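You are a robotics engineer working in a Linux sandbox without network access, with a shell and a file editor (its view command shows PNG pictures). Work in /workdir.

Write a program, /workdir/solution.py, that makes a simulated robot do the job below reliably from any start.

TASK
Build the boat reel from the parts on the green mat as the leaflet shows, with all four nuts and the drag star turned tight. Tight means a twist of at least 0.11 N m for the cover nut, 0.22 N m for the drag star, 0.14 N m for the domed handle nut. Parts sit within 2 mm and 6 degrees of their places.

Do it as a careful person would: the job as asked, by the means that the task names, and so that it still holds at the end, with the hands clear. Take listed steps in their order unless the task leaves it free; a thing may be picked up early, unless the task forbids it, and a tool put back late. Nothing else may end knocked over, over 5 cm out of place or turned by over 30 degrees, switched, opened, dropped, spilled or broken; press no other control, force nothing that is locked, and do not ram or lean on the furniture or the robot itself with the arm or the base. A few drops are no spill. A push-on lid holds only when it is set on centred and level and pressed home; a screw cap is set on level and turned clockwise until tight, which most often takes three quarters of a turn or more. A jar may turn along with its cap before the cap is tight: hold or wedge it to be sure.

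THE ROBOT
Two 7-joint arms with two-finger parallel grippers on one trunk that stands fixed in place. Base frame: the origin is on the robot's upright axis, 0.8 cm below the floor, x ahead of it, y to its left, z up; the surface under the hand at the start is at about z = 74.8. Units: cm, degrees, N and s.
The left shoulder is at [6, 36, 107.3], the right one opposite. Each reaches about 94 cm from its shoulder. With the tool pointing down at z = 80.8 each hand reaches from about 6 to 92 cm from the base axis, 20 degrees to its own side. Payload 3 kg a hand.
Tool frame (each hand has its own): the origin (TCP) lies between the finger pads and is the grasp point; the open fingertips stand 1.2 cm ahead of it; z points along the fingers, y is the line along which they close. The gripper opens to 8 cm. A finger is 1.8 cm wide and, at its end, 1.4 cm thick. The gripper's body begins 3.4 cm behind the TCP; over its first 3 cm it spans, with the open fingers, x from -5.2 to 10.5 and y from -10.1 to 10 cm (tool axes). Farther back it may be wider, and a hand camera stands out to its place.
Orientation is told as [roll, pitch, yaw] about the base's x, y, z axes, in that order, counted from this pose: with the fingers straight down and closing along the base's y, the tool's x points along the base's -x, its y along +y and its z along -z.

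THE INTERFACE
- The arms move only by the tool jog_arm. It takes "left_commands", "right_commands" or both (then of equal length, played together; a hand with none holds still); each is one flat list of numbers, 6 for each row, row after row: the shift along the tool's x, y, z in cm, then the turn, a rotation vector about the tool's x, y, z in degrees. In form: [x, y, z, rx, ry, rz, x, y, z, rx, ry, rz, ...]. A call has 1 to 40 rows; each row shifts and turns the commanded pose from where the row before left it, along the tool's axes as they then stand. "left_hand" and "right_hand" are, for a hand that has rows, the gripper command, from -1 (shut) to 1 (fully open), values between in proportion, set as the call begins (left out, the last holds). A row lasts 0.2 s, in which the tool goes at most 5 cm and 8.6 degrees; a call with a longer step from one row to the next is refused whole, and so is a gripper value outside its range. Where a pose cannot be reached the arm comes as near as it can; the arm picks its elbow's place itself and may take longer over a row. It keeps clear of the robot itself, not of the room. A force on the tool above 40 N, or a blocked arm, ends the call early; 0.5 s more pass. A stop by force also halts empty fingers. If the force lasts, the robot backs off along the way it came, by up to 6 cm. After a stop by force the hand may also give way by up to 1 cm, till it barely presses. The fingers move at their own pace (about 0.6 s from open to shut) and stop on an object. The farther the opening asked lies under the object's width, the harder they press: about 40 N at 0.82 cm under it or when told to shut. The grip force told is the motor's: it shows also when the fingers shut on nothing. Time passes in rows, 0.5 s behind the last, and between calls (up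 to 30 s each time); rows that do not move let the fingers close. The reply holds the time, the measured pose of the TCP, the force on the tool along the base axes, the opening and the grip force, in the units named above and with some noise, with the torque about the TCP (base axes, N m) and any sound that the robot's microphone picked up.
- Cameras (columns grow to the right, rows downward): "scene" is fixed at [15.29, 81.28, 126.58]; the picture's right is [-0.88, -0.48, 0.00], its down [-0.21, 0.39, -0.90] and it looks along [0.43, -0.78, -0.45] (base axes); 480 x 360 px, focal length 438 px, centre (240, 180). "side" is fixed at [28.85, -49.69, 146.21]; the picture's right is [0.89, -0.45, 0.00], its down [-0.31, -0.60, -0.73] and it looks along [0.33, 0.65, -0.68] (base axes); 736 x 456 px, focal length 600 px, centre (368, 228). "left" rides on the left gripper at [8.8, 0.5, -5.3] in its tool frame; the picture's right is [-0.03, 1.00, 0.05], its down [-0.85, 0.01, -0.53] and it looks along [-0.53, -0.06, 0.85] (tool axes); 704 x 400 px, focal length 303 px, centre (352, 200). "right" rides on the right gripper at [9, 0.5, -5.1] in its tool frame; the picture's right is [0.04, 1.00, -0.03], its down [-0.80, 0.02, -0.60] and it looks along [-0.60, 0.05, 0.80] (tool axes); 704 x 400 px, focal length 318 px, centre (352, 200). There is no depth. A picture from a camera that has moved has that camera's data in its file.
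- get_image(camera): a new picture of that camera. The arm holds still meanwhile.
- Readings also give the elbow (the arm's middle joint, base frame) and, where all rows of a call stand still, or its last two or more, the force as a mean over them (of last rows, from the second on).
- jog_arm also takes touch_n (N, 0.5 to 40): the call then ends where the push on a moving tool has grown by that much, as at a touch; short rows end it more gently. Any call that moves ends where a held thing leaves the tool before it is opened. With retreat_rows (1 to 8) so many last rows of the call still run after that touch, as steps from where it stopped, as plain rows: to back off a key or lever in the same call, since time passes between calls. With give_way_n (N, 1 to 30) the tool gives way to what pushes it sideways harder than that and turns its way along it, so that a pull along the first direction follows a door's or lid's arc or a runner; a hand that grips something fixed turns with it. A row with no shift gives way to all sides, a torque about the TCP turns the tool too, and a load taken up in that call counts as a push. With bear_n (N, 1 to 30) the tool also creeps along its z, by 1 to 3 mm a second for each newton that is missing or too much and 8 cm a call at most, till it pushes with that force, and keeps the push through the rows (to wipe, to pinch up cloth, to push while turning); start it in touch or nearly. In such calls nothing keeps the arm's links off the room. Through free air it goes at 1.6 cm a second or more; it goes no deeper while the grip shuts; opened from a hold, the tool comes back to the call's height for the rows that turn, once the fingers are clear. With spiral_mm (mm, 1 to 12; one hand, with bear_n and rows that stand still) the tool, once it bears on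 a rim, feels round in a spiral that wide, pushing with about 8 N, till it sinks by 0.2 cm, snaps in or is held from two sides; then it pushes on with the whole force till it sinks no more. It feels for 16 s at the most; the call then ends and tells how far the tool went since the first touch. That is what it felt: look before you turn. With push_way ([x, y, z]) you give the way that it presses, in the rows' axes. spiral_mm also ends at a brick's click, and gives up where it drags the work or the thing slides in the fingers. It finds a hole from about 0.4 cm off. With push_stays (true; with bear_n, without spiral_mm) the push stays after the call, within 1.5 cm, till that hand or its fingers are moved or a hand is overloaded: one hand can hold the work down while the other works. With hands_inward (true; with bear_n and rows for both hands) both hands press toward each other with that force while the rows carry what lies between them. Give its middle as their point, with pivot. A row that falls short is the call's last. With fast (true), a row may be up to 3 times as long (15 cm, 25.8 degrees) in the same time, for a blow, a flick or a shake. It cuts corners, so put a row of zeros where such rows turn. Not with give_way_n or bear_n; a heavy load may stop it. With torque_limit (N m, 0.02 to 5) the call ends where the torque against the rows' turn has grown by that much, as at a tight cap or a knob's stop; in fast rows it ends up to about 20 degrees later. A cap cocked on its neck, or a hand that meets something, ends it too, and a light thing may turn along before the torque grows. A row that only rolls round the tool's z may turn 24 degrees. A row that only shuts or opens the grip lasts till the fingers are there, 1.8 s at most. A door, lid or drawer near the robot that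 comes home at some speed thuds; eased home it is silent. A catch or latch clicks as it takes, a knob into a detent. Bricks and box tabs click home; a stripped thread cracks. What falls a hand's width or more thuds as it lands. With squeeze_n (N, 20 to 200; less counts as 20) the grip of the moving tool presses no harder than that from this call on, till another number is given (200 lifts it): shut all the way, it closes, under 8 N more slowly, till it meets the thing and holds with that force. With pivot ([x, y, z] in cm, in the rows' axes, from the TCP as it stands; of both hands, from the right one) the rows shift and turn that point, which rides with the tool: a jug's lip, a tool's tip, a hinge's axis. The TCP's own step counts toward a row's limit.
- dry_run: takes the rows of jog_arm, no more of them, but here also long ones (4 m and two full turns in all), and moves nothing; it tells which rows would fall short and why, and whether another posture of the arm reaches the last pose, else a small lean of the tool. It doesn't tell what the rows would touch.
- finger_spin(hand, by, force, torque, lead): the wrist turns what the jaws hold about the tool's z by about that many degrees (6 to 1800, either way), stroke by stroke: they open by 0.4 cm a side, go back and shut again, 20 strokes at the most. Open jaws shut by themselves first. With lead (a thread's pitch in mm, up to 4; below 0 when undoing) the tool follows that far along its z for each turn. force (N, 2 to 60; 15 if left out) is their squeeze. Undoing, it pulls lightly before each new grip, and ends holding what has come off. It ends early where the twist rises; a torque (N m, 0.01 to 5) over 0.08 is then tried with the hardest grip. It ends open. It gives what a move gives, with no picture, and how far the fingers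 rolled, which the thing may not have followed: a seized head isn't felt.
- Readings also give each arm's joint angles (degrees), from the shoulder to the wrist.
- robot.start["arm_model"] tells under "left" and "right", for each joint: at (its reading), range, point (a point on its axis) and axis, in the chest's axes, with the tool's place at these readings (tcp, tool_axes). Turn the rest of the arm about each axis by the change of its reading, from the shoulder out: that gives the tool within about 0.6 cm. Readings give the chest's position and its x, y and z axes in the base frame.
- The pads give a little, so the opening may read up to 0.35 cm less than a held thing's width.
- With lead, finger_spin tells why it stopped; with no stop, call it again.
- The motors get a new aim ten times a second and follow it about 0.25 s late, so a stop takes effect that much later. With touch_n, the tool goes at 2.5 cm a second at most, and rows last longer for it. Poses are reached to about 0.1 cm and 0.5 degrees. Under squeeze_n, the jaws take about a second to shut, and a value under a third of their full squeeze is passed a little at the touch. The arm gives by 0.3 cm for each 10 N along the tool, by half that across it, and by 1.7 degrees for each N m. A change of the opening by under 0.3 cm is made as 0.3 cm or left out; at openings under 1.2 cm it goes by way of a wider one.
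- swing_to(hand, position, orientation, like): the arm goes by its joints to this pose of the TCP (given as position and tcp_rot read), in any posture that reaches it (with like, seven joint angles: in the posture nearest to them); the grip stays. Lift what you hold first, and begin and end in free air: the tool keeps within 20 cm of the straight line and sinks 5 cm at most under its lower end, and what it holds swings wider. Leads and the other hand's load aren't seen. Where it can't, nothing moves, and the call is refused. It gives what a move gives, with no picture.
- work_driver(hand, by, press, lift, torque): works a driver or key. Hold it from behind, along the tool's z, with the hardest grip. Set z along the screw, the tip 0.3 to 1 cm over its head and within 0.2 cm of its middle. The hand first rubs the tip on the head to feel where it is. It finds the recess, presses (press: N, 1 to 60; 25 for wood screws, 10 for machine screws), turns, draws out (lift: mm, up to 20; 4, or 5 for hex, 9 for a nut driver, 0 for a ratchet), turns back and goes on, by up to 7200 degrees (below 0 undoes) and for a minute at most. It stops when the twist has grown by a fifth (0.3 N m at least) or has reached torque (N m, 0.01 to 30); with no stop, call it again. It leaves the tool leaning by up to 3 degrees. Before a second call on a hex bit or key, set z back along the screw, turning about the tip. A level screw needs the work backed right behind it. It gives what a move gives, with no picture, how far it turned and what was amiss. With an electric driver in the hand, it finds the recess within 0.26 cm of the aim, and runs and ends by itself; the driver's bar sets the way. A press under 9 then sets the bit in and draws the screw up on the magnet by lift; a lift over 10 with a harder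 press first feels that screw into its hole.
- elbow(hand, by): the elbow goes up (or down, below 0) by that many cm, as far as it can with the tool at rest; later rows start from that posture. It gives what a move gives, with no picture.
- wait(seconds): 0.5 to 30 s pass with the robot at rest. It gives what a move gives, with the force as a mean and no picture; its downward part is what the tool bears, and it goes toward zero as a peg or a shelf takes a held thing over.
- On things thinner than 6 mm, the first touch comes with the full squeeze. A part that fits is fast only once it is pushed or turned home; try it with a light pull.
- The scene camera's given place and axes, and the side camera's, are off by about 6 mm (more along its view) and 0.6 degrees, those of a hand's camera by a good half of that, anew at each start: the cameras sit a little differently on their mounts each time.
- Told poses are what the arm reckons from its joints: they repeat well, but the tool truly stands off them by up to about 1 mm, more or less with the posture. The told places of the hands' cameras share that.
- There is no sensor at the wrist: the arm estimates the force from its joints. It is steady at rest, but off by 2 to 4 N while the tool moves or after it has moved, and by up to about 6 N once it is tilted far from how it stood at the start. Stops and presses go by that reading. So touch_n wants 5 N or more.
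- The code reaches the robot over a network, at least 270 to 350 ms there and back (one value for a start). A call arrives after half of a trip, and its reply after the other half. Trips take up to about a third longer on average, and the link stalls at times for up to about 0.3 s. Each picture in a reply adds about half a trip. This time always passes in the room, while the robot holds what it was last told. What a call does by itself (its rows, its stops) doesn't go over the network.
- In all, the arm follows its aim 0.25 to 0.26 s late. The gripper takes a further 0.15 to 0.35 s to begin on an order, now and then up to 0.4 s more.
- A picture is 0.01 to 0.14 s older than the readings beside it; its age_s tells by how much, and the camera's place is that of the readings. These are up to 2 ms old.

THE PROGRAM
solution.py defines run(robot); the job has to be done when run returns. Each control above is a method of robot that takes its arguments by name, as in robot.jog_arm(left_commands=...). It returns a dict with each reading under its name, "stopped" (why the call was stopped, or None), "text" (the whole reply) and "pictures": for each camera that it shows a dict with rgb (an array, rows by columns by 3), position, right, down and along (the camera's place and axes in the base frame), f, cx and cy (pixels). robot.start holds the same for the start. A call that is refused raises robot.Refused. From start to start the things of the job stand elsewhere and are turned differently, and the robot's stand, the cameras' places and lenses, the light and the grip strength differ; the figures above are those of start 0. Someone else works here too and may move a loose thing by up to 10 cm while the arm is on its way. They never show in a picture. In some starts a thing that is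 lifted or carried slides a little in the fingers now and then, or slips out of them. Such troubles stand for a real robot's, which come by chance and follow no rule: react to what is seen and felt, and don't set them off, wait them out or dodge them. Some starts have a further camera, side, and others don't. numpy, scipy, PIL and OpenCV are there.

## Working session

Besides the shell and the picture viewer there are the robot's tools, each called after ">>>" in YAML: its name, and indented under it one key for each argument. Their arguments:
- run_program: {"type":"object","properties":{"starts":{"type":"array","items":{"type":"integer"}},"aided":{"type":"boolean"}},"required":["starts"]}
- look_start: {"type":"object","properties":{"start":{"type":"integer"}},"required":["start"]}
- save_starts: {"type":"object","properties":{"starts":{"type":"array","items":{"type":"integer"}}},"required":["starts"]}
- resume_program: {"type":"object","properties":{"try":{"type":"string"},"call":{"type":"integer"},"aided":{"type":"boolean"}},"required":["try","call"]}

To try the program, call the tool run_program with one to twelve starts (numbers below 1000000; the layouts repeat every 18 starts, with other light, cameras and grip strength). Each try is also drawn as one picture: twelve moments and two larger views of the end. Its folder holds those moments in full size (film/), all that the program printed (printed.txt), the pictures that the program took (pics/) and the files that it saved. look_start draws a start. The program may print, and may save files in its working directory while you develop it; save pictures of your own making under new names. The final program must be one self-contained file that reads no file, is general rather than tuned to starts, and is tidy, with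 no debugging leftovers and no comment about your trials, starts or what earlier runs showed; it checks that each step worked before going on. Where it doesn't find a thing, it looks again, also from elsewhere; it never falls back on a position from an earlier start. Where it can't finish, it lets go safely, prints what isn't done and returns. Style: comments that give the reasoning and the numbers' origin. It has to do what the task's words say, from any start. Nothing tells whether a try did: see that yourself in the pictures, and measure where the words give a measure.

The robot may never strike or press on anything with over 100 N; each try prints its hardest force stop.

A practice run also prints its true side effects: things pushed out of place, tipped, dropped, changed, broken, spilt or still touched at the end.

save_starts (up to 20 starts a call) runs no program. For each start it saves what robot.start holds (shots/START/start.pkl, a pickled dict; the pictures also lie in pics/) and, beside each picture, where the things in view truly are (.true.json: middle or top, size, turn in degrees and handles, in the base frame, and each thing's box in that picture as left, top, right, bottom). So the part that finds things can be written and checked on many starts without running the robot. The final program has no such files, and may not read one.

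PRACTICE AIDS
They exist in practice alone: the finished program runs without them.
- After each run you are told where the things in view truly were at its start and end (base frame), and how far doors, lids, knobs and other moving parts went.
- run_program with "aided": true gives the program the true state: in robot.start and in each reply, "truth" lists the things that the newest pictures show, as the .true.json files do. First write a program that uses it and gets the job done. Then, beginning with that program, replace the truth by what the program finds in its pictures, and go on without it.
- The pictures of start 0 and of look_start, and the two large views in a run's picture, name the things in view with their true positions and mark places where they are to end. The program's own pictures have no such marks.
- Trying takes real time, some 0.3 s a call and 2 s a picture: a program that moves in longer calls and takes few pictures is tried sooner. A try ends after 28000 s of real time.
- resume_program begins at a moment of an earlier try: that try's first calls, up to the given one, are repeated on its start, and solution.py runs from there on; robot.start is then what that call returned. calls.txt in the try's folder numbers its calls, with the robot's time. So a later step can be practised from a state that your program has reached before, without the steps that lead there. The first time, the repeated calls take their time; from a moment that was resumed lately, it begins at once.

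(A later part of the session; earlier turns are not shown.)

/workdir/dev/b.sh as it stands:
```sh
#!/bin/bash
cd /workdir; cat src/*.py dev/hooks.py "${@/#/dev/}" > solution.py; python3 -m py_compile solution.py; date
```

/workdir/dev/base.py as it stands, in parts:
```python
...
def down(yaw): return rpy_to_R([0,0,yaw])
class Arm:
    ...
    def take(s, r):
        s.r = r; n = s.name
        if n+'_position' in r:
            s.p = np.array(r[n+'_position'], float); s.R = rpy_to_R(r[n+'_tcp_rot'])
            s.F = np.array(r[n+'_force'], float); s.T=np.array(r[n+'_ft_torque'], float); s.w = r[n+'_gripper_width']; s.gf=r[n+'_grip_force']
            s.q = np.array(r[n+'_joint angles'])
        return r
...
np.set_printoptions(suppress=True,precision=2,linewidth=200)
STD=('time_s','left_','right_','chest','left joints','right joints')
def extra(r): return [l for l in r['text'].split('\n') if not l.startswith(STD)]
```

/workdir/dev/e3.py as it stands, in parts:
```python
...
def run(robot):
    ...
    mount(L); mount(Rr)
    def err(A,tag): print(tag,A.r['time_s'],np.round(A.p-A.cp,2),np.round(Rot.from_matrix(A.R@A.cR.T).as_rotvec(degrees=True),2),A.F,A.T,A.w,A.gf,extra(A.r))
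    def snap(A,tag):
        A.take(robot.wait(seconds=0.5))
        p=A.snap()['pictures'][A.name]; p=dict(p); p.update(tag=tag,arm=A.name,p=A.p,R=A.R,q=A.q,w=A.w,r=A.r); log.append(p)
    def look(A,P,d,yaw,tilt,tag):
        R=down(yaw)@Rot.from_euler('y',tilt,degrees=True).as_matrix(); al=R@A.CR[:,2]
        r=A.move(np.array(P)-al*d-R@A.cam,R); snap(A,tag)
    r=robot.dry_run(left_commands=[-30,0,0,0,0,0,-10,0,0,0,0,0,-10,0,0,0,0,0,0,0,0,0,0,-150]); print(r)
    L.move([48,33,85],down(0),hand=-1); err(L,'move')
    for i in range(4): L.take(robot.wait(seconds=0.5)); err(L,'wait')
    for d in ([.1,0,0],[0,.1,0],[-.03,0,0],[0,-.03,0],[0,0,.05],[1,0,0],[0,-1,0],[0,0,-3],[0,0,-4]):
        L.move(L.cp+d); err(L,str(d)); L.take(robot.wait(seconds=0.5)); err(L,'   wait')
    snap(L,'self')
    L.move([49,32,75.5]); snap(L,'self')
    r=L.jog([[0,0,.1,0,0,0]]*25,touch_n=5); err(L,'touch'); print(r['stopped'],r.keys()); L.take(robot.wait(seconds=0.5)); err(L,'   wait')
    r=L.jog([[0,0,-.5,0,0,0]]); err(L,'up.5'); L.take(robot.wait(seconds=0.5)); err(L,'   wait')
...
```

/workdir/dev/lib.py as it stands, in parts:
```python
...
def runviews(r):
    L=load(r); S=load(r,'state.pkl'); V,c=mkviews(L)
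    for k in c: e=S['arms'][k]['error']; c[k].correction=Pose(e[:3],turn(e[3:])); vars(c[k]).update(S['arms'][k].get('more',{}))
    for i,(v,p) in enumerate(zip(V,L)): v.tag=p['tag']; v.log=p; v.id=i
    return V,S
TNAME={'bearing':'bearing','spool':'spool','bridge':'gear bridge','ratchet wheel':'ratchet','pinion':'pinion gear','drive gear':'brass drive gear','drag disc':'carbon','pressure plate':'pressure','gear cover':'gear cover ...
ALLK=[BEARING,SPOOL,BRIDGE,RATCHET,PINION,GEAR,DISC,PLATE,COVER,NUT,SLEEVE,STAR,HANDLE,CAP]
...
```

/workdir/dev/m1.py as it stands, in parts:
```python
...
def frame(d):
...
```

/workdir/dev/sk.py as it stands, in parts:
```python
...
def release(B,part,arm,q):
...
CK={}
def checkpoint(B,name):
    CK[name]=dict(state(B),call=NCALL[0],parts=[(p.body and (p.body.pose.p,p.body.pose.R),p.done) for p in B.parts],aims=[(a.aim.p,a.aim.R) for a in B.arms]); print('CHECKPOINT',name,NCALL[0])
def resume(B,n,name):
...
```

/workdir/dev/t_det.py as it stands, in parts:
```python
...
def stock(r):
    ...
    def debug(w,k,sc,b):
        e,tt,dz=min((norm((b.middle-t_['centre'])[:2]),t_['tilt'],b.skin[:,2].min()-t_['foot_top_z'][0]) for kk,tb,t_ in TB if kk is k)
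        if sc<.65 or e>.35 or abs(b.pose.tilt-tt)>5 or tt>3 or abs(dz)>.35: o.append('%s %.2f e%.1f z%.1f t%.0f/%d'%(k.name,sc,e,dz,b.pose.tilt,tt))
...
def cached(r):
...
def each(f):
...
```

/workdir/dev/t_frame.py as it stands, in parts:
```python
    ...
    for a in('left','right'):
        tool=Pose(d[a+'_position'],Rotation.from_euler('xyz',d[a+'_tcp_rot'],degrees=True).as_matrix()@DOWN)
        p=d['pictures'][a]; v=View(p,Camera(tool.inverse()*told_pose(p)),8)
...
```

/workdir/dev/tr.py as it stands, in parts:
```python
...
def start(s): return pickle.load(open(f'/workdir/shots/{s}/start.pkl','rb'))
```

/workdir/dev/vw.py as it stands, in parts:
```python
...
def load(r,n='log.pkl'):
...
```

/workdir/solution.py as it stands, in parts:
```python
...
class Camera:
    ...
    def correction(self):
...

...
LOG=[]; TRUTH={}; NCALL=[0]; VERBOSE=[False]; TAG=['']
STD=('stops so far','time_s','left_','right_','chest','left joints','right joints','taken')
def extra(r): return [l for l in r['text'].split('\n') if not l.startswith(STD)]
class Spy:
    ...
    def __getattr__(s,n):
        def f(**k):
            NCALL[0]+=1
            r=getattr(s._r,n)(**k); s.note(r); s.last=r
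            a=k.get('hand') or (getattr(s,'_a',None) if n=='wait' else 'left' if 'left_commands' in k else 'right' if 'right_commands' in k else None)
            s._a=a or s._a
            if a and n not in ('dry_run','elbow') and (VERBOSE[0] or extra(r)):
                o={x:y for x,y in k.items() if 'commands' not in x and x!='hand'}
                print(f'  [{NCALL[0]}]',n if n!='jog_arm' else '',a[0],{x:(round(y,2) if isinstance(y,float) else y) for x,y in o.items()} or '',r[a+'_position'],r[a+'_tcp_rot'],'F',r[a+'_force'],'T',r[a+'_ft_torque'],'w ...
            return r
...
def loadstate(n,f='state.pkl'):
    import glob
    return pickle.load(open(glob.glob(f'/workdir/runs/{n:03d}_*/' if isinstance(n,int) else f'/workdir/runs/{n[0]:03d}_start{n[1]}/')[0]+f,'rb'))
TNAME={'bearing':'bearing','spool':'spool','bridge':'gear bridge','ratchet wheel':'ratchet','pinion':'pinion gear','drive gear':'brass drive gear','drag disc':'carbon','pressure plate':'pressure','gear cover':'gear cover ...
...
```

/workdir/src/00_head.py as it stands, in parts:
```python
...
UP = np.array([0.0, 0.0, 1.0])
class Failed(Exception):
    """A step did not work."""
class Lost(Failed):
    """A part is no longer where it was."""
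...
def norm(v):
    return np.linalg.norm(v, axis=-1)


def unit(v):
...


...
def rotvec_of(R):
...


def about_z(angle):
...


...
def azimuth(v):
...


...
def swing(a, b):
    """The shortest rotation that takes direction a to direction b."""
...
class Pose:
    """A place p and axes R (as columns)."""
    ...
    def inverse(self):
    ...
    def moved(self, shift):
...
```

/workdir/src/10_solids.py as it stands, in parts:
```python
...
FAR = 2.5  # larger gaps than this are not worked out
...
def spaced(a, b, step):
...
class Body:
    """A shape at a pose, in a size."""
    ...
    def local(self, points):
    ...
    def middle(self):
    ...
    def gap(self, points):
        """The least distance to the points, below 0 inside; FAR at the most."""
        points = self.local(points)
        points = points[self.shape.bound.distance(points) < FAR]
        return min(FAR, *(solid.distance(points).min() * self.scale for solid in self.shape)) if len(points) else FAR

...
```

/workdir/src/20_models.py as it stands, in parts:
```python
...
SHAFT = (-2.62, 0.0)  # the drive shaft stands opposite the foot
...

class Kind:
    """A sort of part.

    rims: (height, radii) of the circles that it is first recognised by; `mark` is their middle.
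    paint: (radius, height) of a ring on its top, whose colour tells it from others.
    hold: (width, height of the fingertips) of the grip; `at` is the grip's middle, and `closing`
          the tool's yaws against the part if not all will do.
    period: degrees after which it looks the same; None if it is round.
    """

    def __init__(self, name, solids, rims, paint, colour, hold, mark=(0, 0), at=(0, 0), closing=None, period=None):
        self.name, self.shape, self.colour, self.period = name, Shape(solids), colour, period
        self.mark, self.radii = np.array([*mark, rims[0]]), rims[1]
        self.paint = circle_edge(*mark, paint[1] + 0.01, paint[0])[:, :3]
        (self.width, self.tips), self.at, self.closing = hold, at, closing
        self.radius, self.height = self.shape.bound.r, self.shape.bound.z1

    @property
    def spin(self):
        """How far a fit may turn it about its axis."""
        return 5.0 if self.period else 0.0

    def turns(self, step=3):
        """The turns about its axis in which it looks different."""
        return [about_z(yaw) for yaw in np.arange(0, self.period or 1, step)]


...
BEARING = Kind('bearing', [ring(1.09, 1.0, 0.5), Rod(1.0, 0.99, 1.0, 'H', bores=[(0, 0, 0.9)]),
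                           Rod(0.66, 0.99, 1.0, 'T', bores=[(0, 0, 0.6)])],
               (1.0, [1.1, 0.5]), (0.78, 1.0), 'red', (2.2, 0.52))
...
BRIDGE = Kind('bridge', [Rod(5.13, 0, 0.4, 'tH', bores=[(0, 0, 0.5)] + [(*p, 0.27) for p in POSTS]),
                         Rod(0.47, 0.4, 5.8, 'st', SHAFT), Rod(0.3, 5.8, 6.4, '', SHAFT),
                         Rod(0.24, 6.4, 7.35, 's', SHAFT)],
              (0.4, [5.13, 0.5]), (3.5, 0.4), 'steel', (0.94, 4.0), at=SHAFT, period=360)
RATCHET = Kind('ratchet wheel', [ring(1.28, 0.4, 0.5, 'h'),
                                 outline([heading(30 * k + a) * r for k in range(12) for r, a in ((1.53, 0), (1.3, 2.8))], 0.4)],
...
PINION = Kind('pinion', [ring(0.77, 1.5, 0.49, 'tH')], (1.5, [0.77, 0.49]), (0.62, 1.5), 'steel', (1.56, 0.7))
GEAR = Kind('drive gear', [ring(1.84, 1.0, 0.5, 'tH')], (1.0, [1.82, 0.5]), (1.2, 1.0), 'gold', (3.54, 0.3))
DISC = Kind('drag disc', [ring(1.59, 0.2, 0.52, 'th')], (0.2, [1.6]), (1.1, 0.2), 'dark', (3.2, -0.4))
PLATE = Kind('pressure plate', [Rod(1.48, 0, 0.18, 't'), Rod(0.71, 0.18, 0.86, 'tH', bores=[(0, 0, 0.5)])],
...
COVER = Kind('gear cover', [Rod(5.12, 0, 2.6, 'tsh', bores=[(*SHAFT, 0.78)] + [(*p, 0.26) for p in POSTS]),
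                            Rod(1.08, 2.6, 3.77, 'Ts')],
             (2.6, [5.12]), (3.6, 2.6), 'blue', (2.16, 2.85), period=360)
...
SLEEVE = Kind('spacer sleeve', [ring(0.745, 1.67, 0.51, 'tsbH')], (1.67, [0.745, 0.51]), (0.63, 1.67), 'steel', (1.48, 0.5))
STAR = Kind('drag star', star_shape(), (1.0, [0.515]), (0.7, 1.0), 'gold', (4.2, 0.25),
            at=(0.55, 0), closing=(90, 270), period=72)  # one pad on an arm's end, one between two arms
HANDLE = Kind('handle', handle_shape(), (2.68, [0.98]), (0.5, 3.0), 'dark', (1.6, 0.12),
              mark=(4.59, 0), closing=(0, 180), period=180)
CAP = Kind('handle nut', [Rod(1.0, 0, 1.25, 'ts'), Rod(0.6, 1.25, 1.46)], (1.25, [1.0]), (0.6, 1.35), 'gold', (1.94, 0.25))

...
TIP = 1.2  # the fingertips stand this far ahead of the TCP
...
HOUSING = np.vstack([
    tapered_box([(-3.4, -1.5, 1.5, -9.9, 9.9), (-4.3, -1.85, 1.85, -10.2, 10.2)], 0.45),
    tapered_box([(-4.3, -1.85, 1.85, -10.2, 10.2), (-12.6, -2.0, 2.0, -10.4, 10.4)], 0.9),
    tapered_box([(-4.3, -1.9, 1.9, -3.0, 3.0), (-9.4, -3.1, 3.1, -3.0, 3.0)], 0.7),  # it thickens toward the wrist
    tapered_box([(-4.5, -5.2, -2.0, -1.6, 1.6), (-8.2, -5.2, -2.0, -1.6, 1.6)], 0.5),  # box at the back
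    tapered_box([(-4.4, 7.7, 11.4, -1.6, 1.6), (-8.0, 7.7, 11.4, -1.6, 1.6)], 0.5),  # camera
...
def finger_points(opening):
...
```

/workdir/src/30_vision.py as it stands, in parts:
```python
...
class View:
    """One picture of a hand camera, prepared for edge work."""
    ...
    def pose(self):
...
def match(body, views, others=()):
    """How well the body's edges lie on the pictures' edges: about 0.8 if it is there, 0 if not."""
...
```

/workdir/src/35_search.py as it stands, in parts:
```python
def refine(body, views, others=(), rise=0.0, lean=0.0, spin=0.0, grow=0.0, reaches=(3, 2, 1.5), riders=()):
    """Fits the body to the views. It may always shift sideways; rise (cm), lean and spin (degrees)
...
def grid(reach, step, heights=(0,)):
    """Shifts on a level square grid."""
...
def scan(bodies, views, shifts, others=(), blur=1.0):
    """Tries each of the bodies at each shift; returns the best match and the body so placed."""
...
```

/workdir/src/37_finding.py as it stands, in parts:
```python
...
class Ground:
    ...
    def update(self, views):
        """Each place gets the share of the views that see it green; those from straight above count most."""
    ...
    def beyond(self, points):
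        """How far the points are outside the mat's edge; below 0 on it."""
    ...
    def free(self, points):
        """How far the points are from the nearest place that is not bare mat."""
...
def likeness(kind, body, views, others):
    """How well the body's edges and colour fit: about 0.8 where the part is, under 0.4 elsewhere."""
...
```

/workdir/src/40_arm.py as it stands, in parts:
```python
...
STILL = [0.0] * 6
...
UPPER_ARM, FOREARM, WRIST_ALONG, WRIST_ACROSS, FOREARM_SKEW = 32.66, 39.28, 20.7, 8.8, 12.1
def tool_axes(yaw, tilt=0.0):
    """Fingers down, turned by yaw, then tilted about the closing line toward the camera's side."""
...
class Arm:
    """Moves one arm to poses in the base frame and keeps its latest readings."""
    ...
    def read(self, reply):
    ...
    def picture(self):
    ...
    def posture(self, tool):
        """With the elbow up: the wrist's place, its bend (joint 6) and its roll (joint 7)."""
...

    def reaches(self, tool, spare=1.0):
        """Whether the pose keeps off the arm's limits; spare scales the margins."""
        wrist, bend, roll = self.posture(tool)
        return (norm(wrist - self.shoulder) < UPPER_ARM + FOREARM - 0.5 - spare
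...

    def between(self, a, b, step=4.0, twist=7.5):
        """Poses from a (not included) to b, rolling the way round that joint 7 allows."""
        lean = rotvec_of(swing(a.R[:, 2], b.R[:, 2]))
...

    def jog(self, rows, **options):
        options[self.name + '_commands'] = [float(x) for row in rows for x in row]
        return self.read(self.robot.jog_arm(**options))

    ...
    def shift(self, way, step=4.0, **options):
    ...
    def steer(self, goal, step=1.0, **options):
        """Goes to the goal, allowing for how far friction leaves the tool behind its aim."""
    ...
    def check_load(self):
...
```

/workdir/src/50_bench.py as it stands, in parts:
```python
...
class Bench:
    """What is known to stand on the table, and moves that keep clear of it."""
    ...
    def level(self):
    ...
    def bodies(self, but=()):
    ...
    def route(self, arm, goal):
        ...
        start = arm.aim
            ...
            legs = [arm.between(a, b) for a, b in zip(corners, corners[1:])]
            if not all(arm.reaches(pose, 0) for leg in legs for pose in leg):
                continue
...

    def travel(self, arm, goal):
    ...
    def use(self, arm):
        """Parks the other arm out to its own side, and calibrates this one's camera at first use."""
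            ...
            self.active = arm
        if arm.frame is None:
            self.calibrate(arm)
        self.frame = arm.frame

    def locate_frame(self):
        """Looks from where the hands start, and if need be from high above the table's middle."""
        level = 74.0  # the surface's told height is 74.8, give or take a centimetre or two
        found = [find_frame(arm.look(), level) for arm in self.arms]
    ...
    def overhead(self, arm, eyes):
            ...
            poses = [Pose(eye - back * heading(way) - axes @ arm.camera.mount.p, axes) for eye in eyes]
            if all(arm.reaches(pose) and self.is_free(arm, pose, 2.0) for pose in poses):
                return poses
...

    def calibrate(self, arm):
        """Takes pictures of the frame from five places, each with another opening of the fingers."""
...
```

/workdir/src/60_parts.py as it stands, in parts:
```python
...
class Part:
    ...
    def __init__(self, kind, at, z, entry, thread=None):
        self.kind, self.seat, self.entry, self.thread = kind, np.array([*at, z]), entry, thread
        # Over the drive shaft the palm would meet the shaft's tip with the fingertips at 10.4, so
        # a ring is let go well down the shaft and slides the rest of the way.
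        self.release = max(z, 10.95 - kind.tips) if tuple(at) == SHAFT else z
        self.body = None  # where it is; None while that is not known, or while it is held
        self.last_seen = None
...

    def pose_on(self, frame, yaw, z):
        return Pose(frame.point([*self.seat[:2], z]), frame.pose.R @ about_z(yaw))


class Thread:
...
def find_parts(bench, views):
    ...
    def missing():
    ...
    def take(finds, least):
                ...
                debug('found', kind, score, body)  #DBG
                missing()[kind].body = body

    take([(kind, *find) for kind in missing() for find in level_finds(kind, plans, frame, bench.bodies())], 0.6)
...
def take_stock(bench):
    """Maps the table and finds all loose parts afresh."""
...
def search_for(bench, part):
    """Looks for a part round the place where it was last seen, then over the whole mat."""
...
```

```bash
cd /workdir; python3 - <<'EOF'
import re
def sub(f,a,b):
    s=open(f).read(); assert a in s,(f,a); open(f,'w').write(s.replace(a,b,1))
sub('src/00_head.py',"    return np.linalg.norm(v, axis=-1)","    return np.sqrt(np.einsum('...i,...i', v, v))")
f='src/20_models.py'
sub(f,'''class Kind:
''','''class Hold:
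    """A way to grip a part: its width there, the fingertips' height over its foot, the grip's
    middle, and the tool's yaws against the part if not all will do."""

    def __init__(self, width, tips, at=(0, 0), closing=None):
        self.width, self.tips, self.at, self.closing = width, tips, at, closing


class Kind:
''')
sub(f,'''    hold: (width, height of the fingertips) of the grip; `at` is the grip's middle, and `closing`
          the tool's yaws against the part if not all will do.
''','''    holds: the first is for fitting it; the others only do for moving it about the mat.
''')
sub(f,"colour, hold, mark=(0, 0), at=(0, 0), closing=None, period=None):","colour, *holds, mark=(0, 0), period=None):")
sub(f,"        (self.width, self.tips), self.at, self.closing = hold, at, closing\n        self.radius, self.height = self.shape.bound.r, self.shape.bound.z1","        self.holds, self.radius, self.height = holds, self.shape.bound.r, self.shape.bound.z1")
s=open(f).read()
s=s.replace("(0.94, 4.0), at=SHAFT, period=360)","Hold(0.94, 4.0, SHAFT), period=360)")
s=s.replace("""'gold', (4.2, 0.25),
            at=(0.55, 0), closing=(90, 270), period=72)  # one pad on an arm's end, one between two arms""","""'gold',
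            Hold(4.2, 0.25, (0.55, 0), (90, 270)),  # one pad on an arm's end, one between two arms
            period=72)""")
s=s.replace("""'dark', (1.6, 0.12),
              mark=(4.59, 0), closing=(0, 180), period=180)""","""'dark',
              Hold(1.6, 0.12, closing=(0, 180)), Hold(1.9, 1.7, (4.59, 0)), mark=(4.59, 0), period=180)""")
s=re.sub(r"('(?:red|gold|steel|dark|blue)'), \(([\d.]+, -?[\d.]+)\)",r"\1, Hold(\2)",s)
open(f,'w').write(s)
sub('src/60_parts.py','''        # Over the drive shaft the palm would meet the shaft's tip with the fingertips at 10.4, so
        # a ring is let go well down the shaft and slides the rest of the way.
        self.release = max(z, 10.95 - kind.tips) if tuple(at) == SHAFT else z
''','')
sub('src/60_parts.py','''    def pose_on(''','''    def release(self, tips):
        """The height at which it is let go. Over the drive shaft the palm would meet the shaft's tip
        with the fingertips at 10.4, so a ring is let go well down the shaft and slides the rest."""
        return max(self.seat[2], 10.95 - tips) if tuple(self.seat[:2]) == SHAFT else self.seat[2]

    def pose_on(''')
EOF
cat > src/70_plan.py <<'EOF'
# ---------------------------------------------------------------- choosing the grip

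ENTER, LEAVE = 1.3, 0.8  # how much wider than the part the fingers are as they come and as they go
ANY_YAW = np.arange(2.5, 360, 5)


class Grip:
    """A hold at a yaw and a tilt of the hand. With `rake` the wide open hand comes down that far
    off along its closing line, so that one finger draws the part in."""

    def __init__(self, hold, scale, yaw, tilt, rake=0.0):
        self.hold, self.tilt, self.rake = hold, tilt, rake
        self.width = hold.width * scale
        self.opening = self.width + ENTER + 2 * abs(rake)
        self.under = TIP * math.cos(math.radians(tilt)) + 0.9 * abs(math.sin(math.radians(tilt)))  # fingertips' lowest edge
        self.pose = Pose(np.array([*hold.at, hold.tips]) * scale + self.under * UP, tool_axes(yaw, tilt))

    def tool_at(self, body, level):
        """Where the open hand stands to take the body, with the fingertips not below the table."""
        tool = body.pose * self.pose * Pose((0, self.rake, 0))
        return tool.moved(max(0, level + self.under - tool.p[2]) * UP)


class Move:
    """How a part is carried: by which arm, from which of its like poses, in which grip, and at which
    yaw against the frame it is set down. stroke: how far the hand can turn clockwise from there."""

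    def __init__(self, arm, body, grip, yaw, stroke, cost):
        self.arm, self.body, self.grip, self.yaw, self.stroke, self.cost = arm, body, grip, yaw, stroke, cost


def pose_costs(bench, tool, openings, but):
    """For each arm, how unwelcome this pose of the hand is; infinite if it won't do."""
    strain = np.array([max(arm.strain(tool), arm.strain(tool.moved(8 * UP))) for arm in bench.arms])
    if strain.min() == np.inf:
        return strain
    housing, fingers = tool(HOUSING), tool(np.vstack([finger_points(opening) for opening in spaced(*openings, 2.5)]))
    gap = min(bench.gap(np.vstack([housing, fingers]), but), housing[:, 2].min() - bench.level - 0.5)
    if gap < 0.12 or fingers[:, 2].min() < bench.level - 0.25:
        return strain + np.inf
    # What is not bare mat may be a board or a neighbour's thing: better not to come down on it.
    low, tips = housing[housing[:, 2] < bench.level + 12], fingers[fingers[:, 2] < bench.level + 1.5]
    overhang = max(0, bench.ground.beyond(low).max() - 1) if len(low) else 0
    covered = (bench.ground.free(tips) < 0.3).mean() if len(tips) else 0
    return strain + 2 * max(0, 1.5 - gap) ** 3 + 0.3 * overhang + 4 * math.sqrt(covered)


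def stroke_options(bench, part, grip):
    """For each arm the (cost, yaw, stroke) of the longest free clockwise turn of a screwed part."""
    tools = [[part.pose_on(bench.frame, yaw, z) * grip.pose for z in (part.seat[2], part.thread.start)] for yaw in ANY_YAW]
    costs = np.array([np.max([pose_costs(bench, tool, (grip.width, grip.width + LEAVE), [part]) for tool in pair], axis=0)
                      for pair in tools])
    options = []
    for arm, own in zip(bench.arms, costs.T):
        clockwise = sorted(range(len(tools)), key=lambda i: -arm.side * arm.posture(tools[i][0])[2])
        runs = [list(run) for free, run in itertools.groupby(clockwise, lambda i: own[i] < np.inf) if free]
        run = max(runs, key=len, default=[0])
        run = run[max(0, len(run) - 53) // 2:][:53]  # 260 degrees are enough
        stroke = 5 * (len(run) - 1)
        cost = 600 / stroke + abs(grip.tilt) / 3 if stroke >= 30 + (part.kind.period or 0) else np.inf
        options.append((cost, ANY_YAW[run[0]], stroke))
    return options


def endings(bench, part, grip, spot):
    """For each arm the best (cost, yaw, stroke) for setting the part down in this grip."""
    if spot is None and part.thread:
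        return stroke_options(bench, part, grip)
    if spot is None:
        yaws = {BRIDGE: [0], COVER: [0], HANDLE: [-90, 90]}.get(part.kind, ANY_YAW)
        poses = [part.pose_on(bench.frame, yaw, part.release(grip.hold.tips)) for yaw in yaws]
    else:  # the handle is laid pointing at the reel, so that the hand can later stand across it
        yaws = azimuth(bench.frame.local(spot)) + (np.array([0, 180]) if part.kind is HANDLE else ANY_YAW[::4])
        poses = [Pose(spot, bench.frame.pose.R @ about_z(yaw)) for yaw in yaws]
        poses = [pose.moved(max(0, -grip.hold.tips) * UP) for pose in poses]
    costs = np.array([pose_costs(bench, pose * grip.pose, (grip.width, grip.width + LEAVE), [part]) for pose in poses])
    return [(own.min(), yaws[own.argmin()], 0) for own in costs.T]


def grips(kind, scale, aside):
    """(cost, grip, yaws of the part's like poses) for the ways to take it, the plainest first."""
    found = []
    for hold in kind.holds if aside else kind.holds[:1]:
        if hold.closing or kind.period in (180, 360):
            likes, closing = range(0, 360, kind.period), hold.closing or range(0, 360, 10)
        else:  # a round part has a like pose for each way that the hand may come
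            likes, closing = range(0, 360, kind.period or 10), [0]
        rake = (7.9 - ENTER - hold.width * scale) / 2
        rakes = (0, rake, -rake) if aside and kind.radius < 2 and hold.tips > 0 else [0]
        for tilt, yaw, rake in itertools.product((0, 6, -6, 12, -12, 18, -18, 24, 30, 38, 46), closing, rakes):
            # A tilt leaves less of the pads on the part; one below 0 also lowers the camera toward its level.
            cost = max(tilt / 12, -tilt / 6) ** 1.5 + 5 * bool(rake) + 2 * (hold is not kind.holds[0])
            found.append((cost, Grip(hold, scale, yaw, tilt, rake), likes))
    return sorted(found, key=lambda f: f[0])


def plan(bench, part, spot=None):
    """The best Move that takes the part to its seat, or to a spot on the mat; None if there is none."""
    best, move = np.inf, None
    for grip_cost, grip, likes in grips(part.kind, bench.frame.scale, spot is not None):
        ends = None
        for like in likes if grip_cost < best else ():
            body = part.body.at(part.body.pose * Pose(R=about_z(like)))
            tool = grip.tool_at(body, bench.level)
            costs = grip_cost + pose_costs(bench, tool, (grip.width, grip.opening), [part])
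            costs += 3 * sum(abs(tool.R[:, 1] @ old.R[:, 1]) ** 4 + max(0, tool.R[:, 0] @ old.R[:, 0]) for old in part.blocked)
            if costs.min() >= best or body.gap(tool(HOUSING)) < 0.3:
                continue
            ends = ends or endings(bench, part, grip, spot)
            for arm, cost, (end_cost, end_yaw, stroke) in zip(bench.arms, costs, ends):
                cost += end_cost + 0.5 * (arm is not bench.active)
                if cost < best:
                    best, move = cost, Move(arm, body, grip, end_yaw, stroke, cost)
    return move


def free_spots(bench, part):
    """Places on the bare mat with room for the part and the fingers, which both hands reach; the best first."""
    spots = []
    for spot in bench.ground.points[::8, ::8].reshape(-1, 3)[bench.ground.room[::8, ::8].ravel() > part.kind.radius + 1]:
        room = min(bench.ground.free(spot), *(norm((body.skin - spot)[:, :2]).min() for body in bench.bodies([part])))
        reach = max(norm((spot - arm.shoulder)[:2]) for arm in bench.arms)
        if room > part.kind.radius + 1:
            near_frame = max(0, 15 - norm(spot - bench.frame.pose.p))
            spots.append((0.3 * max(0, reach - 72) + 0.3 * near_frame - min(room - part.kind.radius, 5), len(spots), spot))
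    return [spot for *_, spot in sorted(spots)[:3]]


def in_the_way(bench, part):
    """A loose part that lies on this one or leans over it."""
    lifted = np.vstack([part.body.skin + rise * UP for rise in (0.5, 0.7, 0.9, 1.1, 1.5, 2.0)])
    return next((other for other in bench.parts if other is not part and other.body and not other.done
                 and other.body.gap(lifted) < -0.06 and other.body.middle[2] > part.body.middle[2] + 0.3), None)


EOF
python3 - <<'EOF'
def sub(f,a,b):
    s=open(f).read(); assert a in s,(f,a); open(f,'w').write(s.replace(a,b,1))
f='/workdir/src/40_arm.py'
s=open(f).read(); a=s.index("    def reaches("); b=s.index("    def between(")
s=s[:a]+'''    def spare(self, tool):
        """How far the pose keeps off the arm's limits: 0 just within them, 1 at ease."""
        wrist, bend, roll = self.posture(tool)
        return min(UPPER_ARM + FOREARM - 0.5 - norm(wrist - self.shoulder), (norm((wrist - self.shoulder)[:2]) - 21) / 2,
                   (bend - 6) / 4, 166 - bend, (roll - self.roll_range[0] - 6) / 6, (self.roll_range[1] - 6 - roll) / 6)

    def strain(self, tool):
        """A cost that grows toward the arm's limits."""
        spare = self.spare(tool)
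        return 1.5 / spare if spare > 0.3 else np.inf

'''+s[b:]
open(f,'w').write(s)
f='/workdir/src/50_bench.py'
sub(f,"arm.reaches(pose, 0) for","arm.spare(pose) > 0 for")
sub(f,"arm.reaches(pose) and","arm.spare(pose) > 1 and")
sub('/workdir/src/10_solids.py','''        points = self.local(points)
        points = points[self.shape.bound''','''        top = self.pose.p[2] + self.shape.bound.z1 + self.shape.bound.r * norm(self.pose.R[2, :2])
        points = self.local(points[points[:, 2] < top + FAR])
        points = points[self.shape.bound''')
EOF
cat > dev/t_plan.py <<'EOF'
from t_det import *
def seat(B,p): p.body=Body(p.kind.shape,p.pose_on(B.frame,90*(p.kind is HANDLE),p.seat[2]),B.frame.scale); p.done=True
def go(r):
    B,V,S=cached(r); t=time.time(); o=[]; F=B.frame
    for p in B.parts:
        if p.body and p.body.pose.tilt<10: p.body=p.body.at(Pose(p.body.pose.p,about_z(p.body.pose.yaw)))
    def aside(p,w=''):
        for sp in free_spots(B,p):
            m=plan(B,p,sp)
            if m: o.append(w+'ASIDE %s %.0f t%s r%.0f'%(p.kind.name,m.cost,m.grip.tilt,m.grip.rake)); p.body=p.body.at(Pose(sp,F.pose.R@about_z(m.yaw))); B.active=m.arm; return 1
        o.append('NO '+w+'ASIDE '+p.kind.name)
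    first=[p.body for p in B.parts]
    for p in B.parts:
        if p.body:
            q=in_the_way(B,p)
            if q: aside(q)
            m=plan(B,p)
            if not m:
                if not aside(p):
                    now=[q.body for q in B.parts]
                    for q,b in zip(B.parts,first): q.body=b
                    aside(p,'EARLY ')
                    for q,b in zip(B.parts,now):
                        if q is not p: q.body=b
                m=plan(B,p)
            if m:
                B.active=m.arm
                if m.cost>9 or abs(m.grip.tilt)>6 or 0<m.stroke<120: o.append('%s %s %.0f'%(p.kind.name[-6:],m.arm.name[0],m.cost)+(' t%d'%m.grip.tilt if m.grip.tilt else '')+(' s%d'%m.stroke if m.stroke else ''))
            else: o.append('NOPLAN '+p.kind.name)
        seat(B,p)
    print(r,'; '.join(o),round(time.time()-t),flush=True)
if __name__=='__main__': each(go)
EOF
cd dev; export OMP_NUM_THREADS=1; time python3 t_plan.py "SURVEYS[:11]"
```

```text
(16, 18) earing l 12; sleeve l 10 t6 31
(16, 19) spool r 3 t12;  wheel r 10 t18;  plate r 9; NO ASIDE spacer sleeve; EARLY ASIDE spacer sleeve 4 t0 r0; le nut r 38 t38 s45 43
(16, 20) ASIDE pressure plate 8 t0 r0; er nut l 14 t6 s140; sleeve r 12 33
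(16, 21) g star r 29 t30 s175 30
(16, 22) earing l 10;  wheel l 4 t12; er nut l 28 t38 s200; er nut l 10 s130 27
(16, 23) pinion l 10; er nut l 19 t-12 s260; er nut r 10 s130; er nut r 12 s130; handle r 14 t38 30
(16, 24) ASIDE pressure plate 8 t-6 r0; ASIDE gear cover 5 t30 r0; er nut r 18 t-18 s215; NO ASIDE cover nut; EARLY ASIDE cover nut 10 t12 r0; sleeve r 11 t6 42
(16, 25) le nut l 16 t12 s260 31
(9, 9)  plate r 10 t6; er nut l 9 s130; sleeve r 13 t-6; g star r 9 t6 s260; ASIDE handle 4 t0 r0 34
(16, 26) earing l 10; spool r 2 t12;  wheel r 5 t12;  plate r 9; NO ASIDE cover nut; EARLY ASIDE cover nut 22 t30 r-2; NO ASIDE drag star; EARLY ASIDE drag star 14 t12 r0 38
(9, 13) earing l 12; spool l 5 t24;  wheel r 9 t30; g disc r 9 t18;  plate r 21 t38; er nut r 23 t-12 s65; ASIDE handle 2 t0 r0 30
real	3m19.918s
user	6m9.200s
sys	0m0.267s
```

```bash
cd /workdir; df -h . | tail -1; du -sh runs runs/010_start16 runs/010_start16/*; ls runs/010_start16/pics | head -12; ls runs/010_start16/pics/*.png | wc -l; python3 -c "
import pickle; L=pickle.load(open('runs/010_start16/log.pkl','rb')); print(len(L),[p['call'] for p in L[:8]])"; head -c 600 runs/010_start16/calls.txt; grep -h "left the tool" runs/*/printed.txt | cut -c1-400
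```

```text
/dev/vda        252G  2.5G   79G   4% /
800M	runs
000_left.json
000_left.png
000_right.json
000_right.png
000_scene.json
000_scene.png
000_side.json
000_side.png
001_left.json
001_left.png
002_right.json
002_right.png
97
93 [1, 2, 6, 9, 12, 15, 18, 22]
1 0.2 s get_image
2 2.1 s get_image
3 7.1 s jog_arm
4 10.2 s jog_arm
5 12.5 s jog_arm
6 12.9 s get_image
7 15.1 s jog_arm
8 17.0 s jog_arm
9 17.3 s get_image
10 19.4 s jog_arm
11 21.5 s jog_arm
12 21.9 s get_image
13 23.9 s jog_arm
14 26.0 s jog_arm
15 26.4 s get_image
16 28.4 s jog_arm
17 30.5 s jog_arm
18 30.9 s get_image
19 36.6 s jog_arm
20 43.3 s jog_arm
21 46.0 s jog_arm
22 46.5 s get_image
23 48.8 s jog_arm
24 50.9 s jog_arm
25 51.2 s get_image
26 53.3 s jog_arm
27 55.4 s jog_arm
28 55.8 s get_image
29 57.9 s jog_arm
30 59.9 s jog_arm
31 60.2 s get_image
32 62.5 s jog_arm
33 64.5 s jog_  [48]  l  [59.54, 5.54, 89.76] [0.0, 12.3, -124.8] F [-0.5, 1.3, 0.9] T [-0.2, 0.04, 0.05] w 0.0 26.2 heard: thud | stopped in row 25 (left hand): the held thing left the tool; the commanded pose is now the measured one
```

```bash
cd /workdir; cat > src/80_skills.py <<'EOF'
# ---------------------------------------------------------------- taking and placing

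TOUCH = 6  # N; the force reading is off by up to 4 N while the arm moves
# Where to try a part that does not go in at once, along the tool's x and y. The camera sees
# least well along x, which is its line of sight; the bores have 0.03 cm of play.
TRIES = [(0, 0), (0.06, 0), (-0.06, 0), (0.12, 0), (-0.12, 0), (0.03, 0.06), (-0.03, -0.06), (0.18, 0), (-0.18, 0)]


def sighted(kind, body, views, others):
    """The loose part, fitted to the pictures taken on the way down to it. It has to show in the latest."""
    if len(views) == 1:
        shifts = grid(1.0, 0.07)
    else:  # the earlier pictures leave open mainly how far along their line of sight it is
        shifts = np.outer(np.arange(-1, 1.01, 0.05) / (len(views) - 1) ** 2, unit(body.middle - views[0].pose.p))
    spins = np.arange(-15, 15, 3) if kind.period and len(views) == 1 else [0]
    body = scan([body.at(body.pose * Pose(R=about_z(spin))) for spin in spins], views, shifts, others)[1]
    body = refine(body, views, others, rise=0.2 * (len(views) > 1), lean=5 * (body.pose.tilt > 1), spin=kind.spin)
    score = likeness(kind, body, views[-1:], others)
    debug('sighted', kind, score, body)  #DBG
    if score < 0.3:
        raise Lost('it is not where it was seen before')
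    return body


def take(bench, part, move):
    """Comes down on the part in stages, looking before each, grips it and lifts it off."""
    arm, grip, kind, body = move.arm, move.grip, part.kind, move.body
    bench.use(arm)
    others, views = bench.bodies([part]), []
    part.last_seen = body.pose.p
    bench.travel(arm, grip.tool_at(body, bench.level).moved(9 * UP))
    arm.grip(grip.opening)
    for height, step in ((2.5, 1.0), (0, 0.3)):
        views.append(arm.look())
        body = sighted(kind, body, views, others)
        goal = grip.tool_at(body, bench.level).moved(height * body.pose.R[:, 2])
        arm.steer(goal, step, touch_n=TOUCH, rest=2)
        if norm(arm.pose.p - goal.p) > 0.35:
            part.blocked.append(goal)
            raise Failed('the hand met something on the way down to it')
    views.append(arm.look())
    body = sighted(kind, body, views, others)
    arm.grip(0)
    if abs(arm.opening - grip.width + 0.1) > 0.35:
        raise Lost('the fingers did not close on it')
    view = arm.look()
    in_hand = view.tool.inverse() * body.pose
    # The pads have centred the part between them and set it square to them.
    square = swing(in_hand.R[:, 2], unit(in_hand.R[:, 2] * (1, 0, 1))) @ in_hand.R
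    middle = grip.pose.p - 0.5 * UP
    body = body.at(view.tool * Pose(in_hand(middle) * (1, 0, 1) - square @ middle, square))
    body = refine(body, [view], others, spin=kind.spin)
    arm.load, part.body = body.at(view.tool.inverse() * body.pose), None
    debug('gripped', kind, arm, view, body, grip)  #DBG
    arm.shift(2.5 * body.pose.R[:, 2], 0.7)
    arm.check_load()


def held_part(arm, kind, view):
    """The held part as this picture shows it."""
    held = arm.load.at(view.tool * arm.load.pose)
    seen = refine(held, [view], spin=kind.spin)
    debug('held', kind, arm, view, held, seen)  #DBG
    arm.load = seen.at(view.tool.inverse() * seen.pose)


def line_up(bench, part, move):
    """Brings the held part over its place, and measures both in the same pictures."""
    arm, views = move.arm, []

    def tool_for(z):
        return part.pose_on(bench.frame, move.yaw, z) * arm.load.pose.inverse()

    bench.travel(arm, tool_for(max(part.entry + 5, 13.5)))
    views.append(arm.look())
    held_part(arm, part.kind, views[-1])
    arm.steer(tool_for(part.entry + 1.3), 1.0, touch_n=8, rest=2)
    arm.check_load()
    views.append(arm.look())
    held_part(arm, part.kind, views[-1])
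    hiding = [arm.load.at(view.tool * arm.load.pose) for view in views]
    frame = refine(bench.frame, views, hiding, rise=0.1, spin=1, riders=[p.body for p in bench.parts if p.done])
    debug('frame', frame, bench.frame)  #DBG
    return frame


def foot_height(arm, frame):
    return frame.local((arm.pose * arm.load.pose).p)[2]


def feel_in(part, move, frame, offset):
    """Lowers the held part by feel, that far off its measured place. Returns the height it got to."""
    arm = move.arm

    def tool_for(z):
        tool = part.pose_on(frame, move.yaw, z) * arm.load.pose.inverse()
        return tool.moved(offset[0] * unit(tool.R[:, 0] * (1, 1, 0)) + offset[1] * tool.R[:, 1])

    now = foot_height(arm, frame)
    arm.steer(tool_for(min(now + 0.25, part.entry + 0.5)), 0.4, rest=2)
    tips = (arm.load.pose.inverse().p[2] - move.grip.under) / frame.scale
    release = part.release(tips)
    arm.steer(tool_for(release - 0.3 * (release == part.seat[2])), 0.15, touch_n=TOUCH, rest=1)
    arm.check_load()
    debug('felt', part, arm, frame, offset, release)  #DBG
    return foot_height(arm, frame) - release


def let_go(move):
    move.arm.grip(move.grip.width + LEAVE)
    move.arm.load = None
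    move.arm.shift(2.5 * UP, 0.7, rest=1)


def place(bench, part, move):
    arm = move.arm
    frame = line_up(bench, part, move)
    for offset in TRIES:
        if feel_in(part, move, frame, offset) < 0.35:
            break
    else:
        arm.jog([STILL] * 5, bear_n=8, spiral_mm=4)
        arm.aim = arm.pose
        debug('felt', part, arm, frame, 'spiral', 0)  #DBG
    debug('checkpoint', bench, part.kind.name + ' in', move, frame)  #DBG
    if part.kind is BEARING:
        arm.shift(-1.2 * UP, 0.1, touch_n=22)
        debug('felt', part, arm, frame, 'press', 0)  #DBG
    part.body = Body(part.kind.shape, part.pose_on(bench.frame, move.yaw, part.seat[2]), frame.scale)
    let_go(move)
    views = [arm.look()]
    arm.shift(7 * UP, rest=2)
    views.append(arm.look())
    debug('placed', bench, part, views)  #DBG


EOF
python3 - <<'EOF'
def sub(f,a,b):
    s=open(f).read(); assert a in s,(f,a); open(f,'w').write(s.replace(a,b,1))
sub('/workdir/src/60_parts.py',"                missing()[kind].body = body\n","                missing()[kind].body = body if body.pose.tilt > 10 else body.at(Pose(body.pose.p, about_z(body.pose.yaw)))\n")
sub('/workdir/src/50_bench.py',"""        if arm.frame is None:
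            self.calibrate(arm)
        self.frame = arm.frame
""","""        if arm.frame is None:
            self.calibrate(arm)
        for part in self.parts:
            if part.done:
                part.body = part.body.at(arm.frame.pose * self.frame.pose.inverse() * part.body.pose)
        self.frame = arm.frame
""")
EOF
cat > dev/hooks.py <<'EOF'

# ======== development hooks ========
import pickle,time,os,sys,traceback,io,zlib,glob
np.set_printoptions(suppress=True,precision=2,linewidth=200)
LOG=[]; TRUTH={}; NCALL=[0]; VERBOSE=[False]; TAG=['']; CK={}; T0=time.time(); BB=[]
STD=('stops so far','time_s','left_','right_','chest','left joints','right joints','taken')
def extra(r): return [l for l in r['text'].split('\n') if not l.startswith(STD)]
class Spy:
    def __init__(s,robot): s._r=robot; s._a=None; s.start=robot.start; s.Refused=robot.Refused; s.note(robot.start)
    def note(s,r):
        if r.get('truth'):
            TRUTH['now']=r['truth']
    def __getattr__(s,n):
        def f(**k):
            NCALL[0]+=1
            r=getattr(s._r,n)(**k); s.note(r); s.last=r
            a=k.get('hand') or (getattr(s,'_a',None) if n=='wait' else 'left' if 'left_commands' in k else 'right' if 'right_commands' in k else None)
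            s._a=a or s._a
            if a and n not in ('dry_run','elbow'):
                o={x:y for x,y in k.items() if 'commands' not in x and x!='hand'}
                say(f'  [{NCALL[0]}]',n if n!='jog_arm' else '',a[0],{x:(round(y,2) if isinstance(y,float) else y) for x,y in o.items()} or '',r[a+'_position'],r[a+'_tcp_rot'],'F',r[a+'_force'],'T',r[a+'_ft_torque'],'w',r[a+'_gripper_width'],r[a+'_grip_force'],' | '.join(extra(r)).replace("the force on the tool changed by as much as was asked; the commanded pose now lies on the row's line, as far along as the tool got",'TOUCH'))
            return r
        return f
def say(*a):
    with open('dbg.txt','a') as f: print(*a,file=f)
    if VERBOSE[0]: print(*a)
def look(self):
    p=dict(self.picture()); v=View(p,self.camera,self.opening); v.id=len(LOG)
    by=[f.name for f in traceback.extract_stack()[-4:-1]]
    p.update(arm=self.name,p=v.tool.p,R=v.tool.R,w=self.opening,tag='survey' if 'survey' in by else by[-1]+' '+TAG[0],call=NCALL[0],truth=TRUTH.get('now'),by=by)
    p['rgb']=cv2.imencode('.png',p['rgb'])[1]; LOG.append(p)
    return v
Arm.look=look
TNAME={'bearing':'bearing','spool':'spool','bridge':'gear bridge','ratchet wheel':'ratchet','pinion':'pinion gear','drive gear':'brass drive gear','drag disc':'carbon','pressure plate':'pressure','gear cover':'gear cover','cover nut':'cover nut','spacer sleeve':'sleeve','drag star':'drag star','handle':'twin grip','handle nut':'domed'}
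def true(k,p):
    T=[t for t in TRUTH.get('now',[]) if TNAME[k.name] in t['name']]
    return min(T,key=lambda t:norm(t['centre']-p)) if T else None
def vs(k,b):
    t=true(k,b.pose.p)
    return '' if not t else 'err %s t%d'%(b.pose.p-(*t['centre'][:2],t['foot_top_z'][0]),t['tilt'])
def named():
    N={}
    for n,v in list(globals().items()):
        if isinstance(v,(type,Kind,Shape)) and getattr(v,'__module__',None)==Kind.__module__: N[n]=v
        if isinstance(v,Kind): N[n+'.shape']=v.shape; N.update({f'{n}.{i}':h for i,h in enumerate(v.holds)})
    return N
def dumps(x):
    ids={id(v):n for n,v in named().items()}
    class P(pickle.Pickler):
        def persistent_id(s,o): return 'robot' if isinstance(o,Spy) else 'none' if isinstance(o,View) else ids.get(id(o))
    f=io.BytesIO(); P(f).dump(x); return zlib.compress(f.getvalue(),1)
def loads(d,robot):
    N=dict(named(),robot=robot,none=None)
    class U(pickle.Unpickler):
        def persistent_load(s,n): return N[n]
    return U(io.BytesIO(zlib.decompress(d))).load()
def resume(robot,n,name):
    call,d=pickle.load(open(glob.glob(f'/workdir/runs/{n[0]:03d}_start{n[1]}/')[0]+'ck.pkl','rb'))[name]; NCALL[0]=call; x=loads(d,robot); BB[:]=x[:1]; return x
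def debug(w,*a):
    if w in('found','sighted'):
        k,sc,b=a; say(' ',w,len(LOG)-1,k.name,'%.2f'%sc,b.pose.p,'t%.0f'%b.pose.tilt,vs(k,b)); LOG[-1].setdefault('fit',[]).append((w,k.name,b.pose.p,b.pose.R,b.scale))
    elif w=='gripped':
        k,arm,v,b,g=a; say('  gripped',v.id,k.name,'%.2f'%match(b,[v]),'w %.2f'%(arm.opening-g.width),'load',arm.load.pose.p-g.pose.inverse().p,vs(k,b)); LOG[-1].setdefault('fit',[]).append((w,k.name,b.pose.p,b.pose.R,b.scale))
    elif w=='held':
        k,arm,v,h,b=a; e=refine(h,[v],rise=.3,lean=5,spin=k.spin)
        say('  held',v.id,k.name,'%.2f'%match(b,[v]),(b.pose.p-h.pose.p)@v.tool.R,'t%.0f'%b.pose.tilt,'free',(e.pose.p-h.pose.p)@v.tool.R,rotvec_of(e.pose.R@h.pose.R.T)@v.tool.R,vs(k,b)); LOG[-1].setdefault('fit',[]).append((w,k.name,b.pose.p,b.pose.R,b.scale))
    elif w=='frame':
        f,g=a; say('  frame',f.pose.p-g.pose.p,'%.2f'%(f.pose.yaw-g.pose.yaw))
    elif w=='felt':
        p,arm,f,o,r=a; say('  felt',p.kind.name,o,f.local((arm.pose*arm.load.pose).p)-(*p.seat[:2],0),'release %.2f'%r)
    elif w=='placed':
        B,p,V=a; k=p.kind; o=B.bodies([p]); b=refine(p.body,V,o,rise=.3,spin=k.spin); say('  placed',V[0].id,k.name,B.frame.local(b.pose.p)-p.seat,['%.2f'%likeness(k,b,[v],o) for v in V],vs(k,p.body))
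    elif w=='checkpoint':
        B,name,*more=a; BB[:]=[B]; CK[name]=(NCALL[0],dumps((B,*more))); say('CHECKPOINT',name,NCALL[0],'%ds'%(time.time()-T0))
    elif w=='move':
        p,m=a; TAG[0]=p.kind.name; say('MOVE',p.kind.name,m and (m.arm.name,'cost %.1f tilt %d rake %.1f yaw %d stroke %d'%(m.cost,m.grip.tilt,m.grip.rake,m.yaw,m.stroke)))
    else: say(w,*a)
def dump():
    pickle.dump(LOG,open('log.pkl','wb')); pickle.dump(CK,open('ck.pkl','wb'))
    for B in BB: pickle.dump(dict(arms={a.name:dict(error=np.r_[a.camera.correction.p,rotvec_of(a.camera.correction.R)],frame=a.frame and (a.frame.pose.p,a.frame.pose.R,a.frame.scale),more=dict(white=a.camera.white)) for a in B.arms},truth=B.robot.start.get('truth')),open('state.pkl','wb'))
EOF
cat > dev/e9.py <<'EOF'
def run(robot):
    robot=Spy(robot); B=Bench(robot); BB[:]=[B]
    try:
        B.locate_frame(); take_stock(B)
        for i,p in enumerate(B.parts[:9]):
            debug('checkpoint',B,i)
            for n in range(3):
                try:
                    if p.body is None: search_for(B,p)
                    m=plan(B,p); debug('move',p,m); take(B,p,m); place(B,p,m); p.done=True; break
                except Failed as e:
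                    print(p.kind.name,e); say('FAILED',e); p.body=None; m.arm.grip(m.grip.opening); m.arm.shift(6*UP)
            else: return
        debug('checkpoint',B,9)
    finally: dump()
EOF
dev/b.sh e9.py
```

```text
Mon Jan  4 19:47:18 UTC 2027
```

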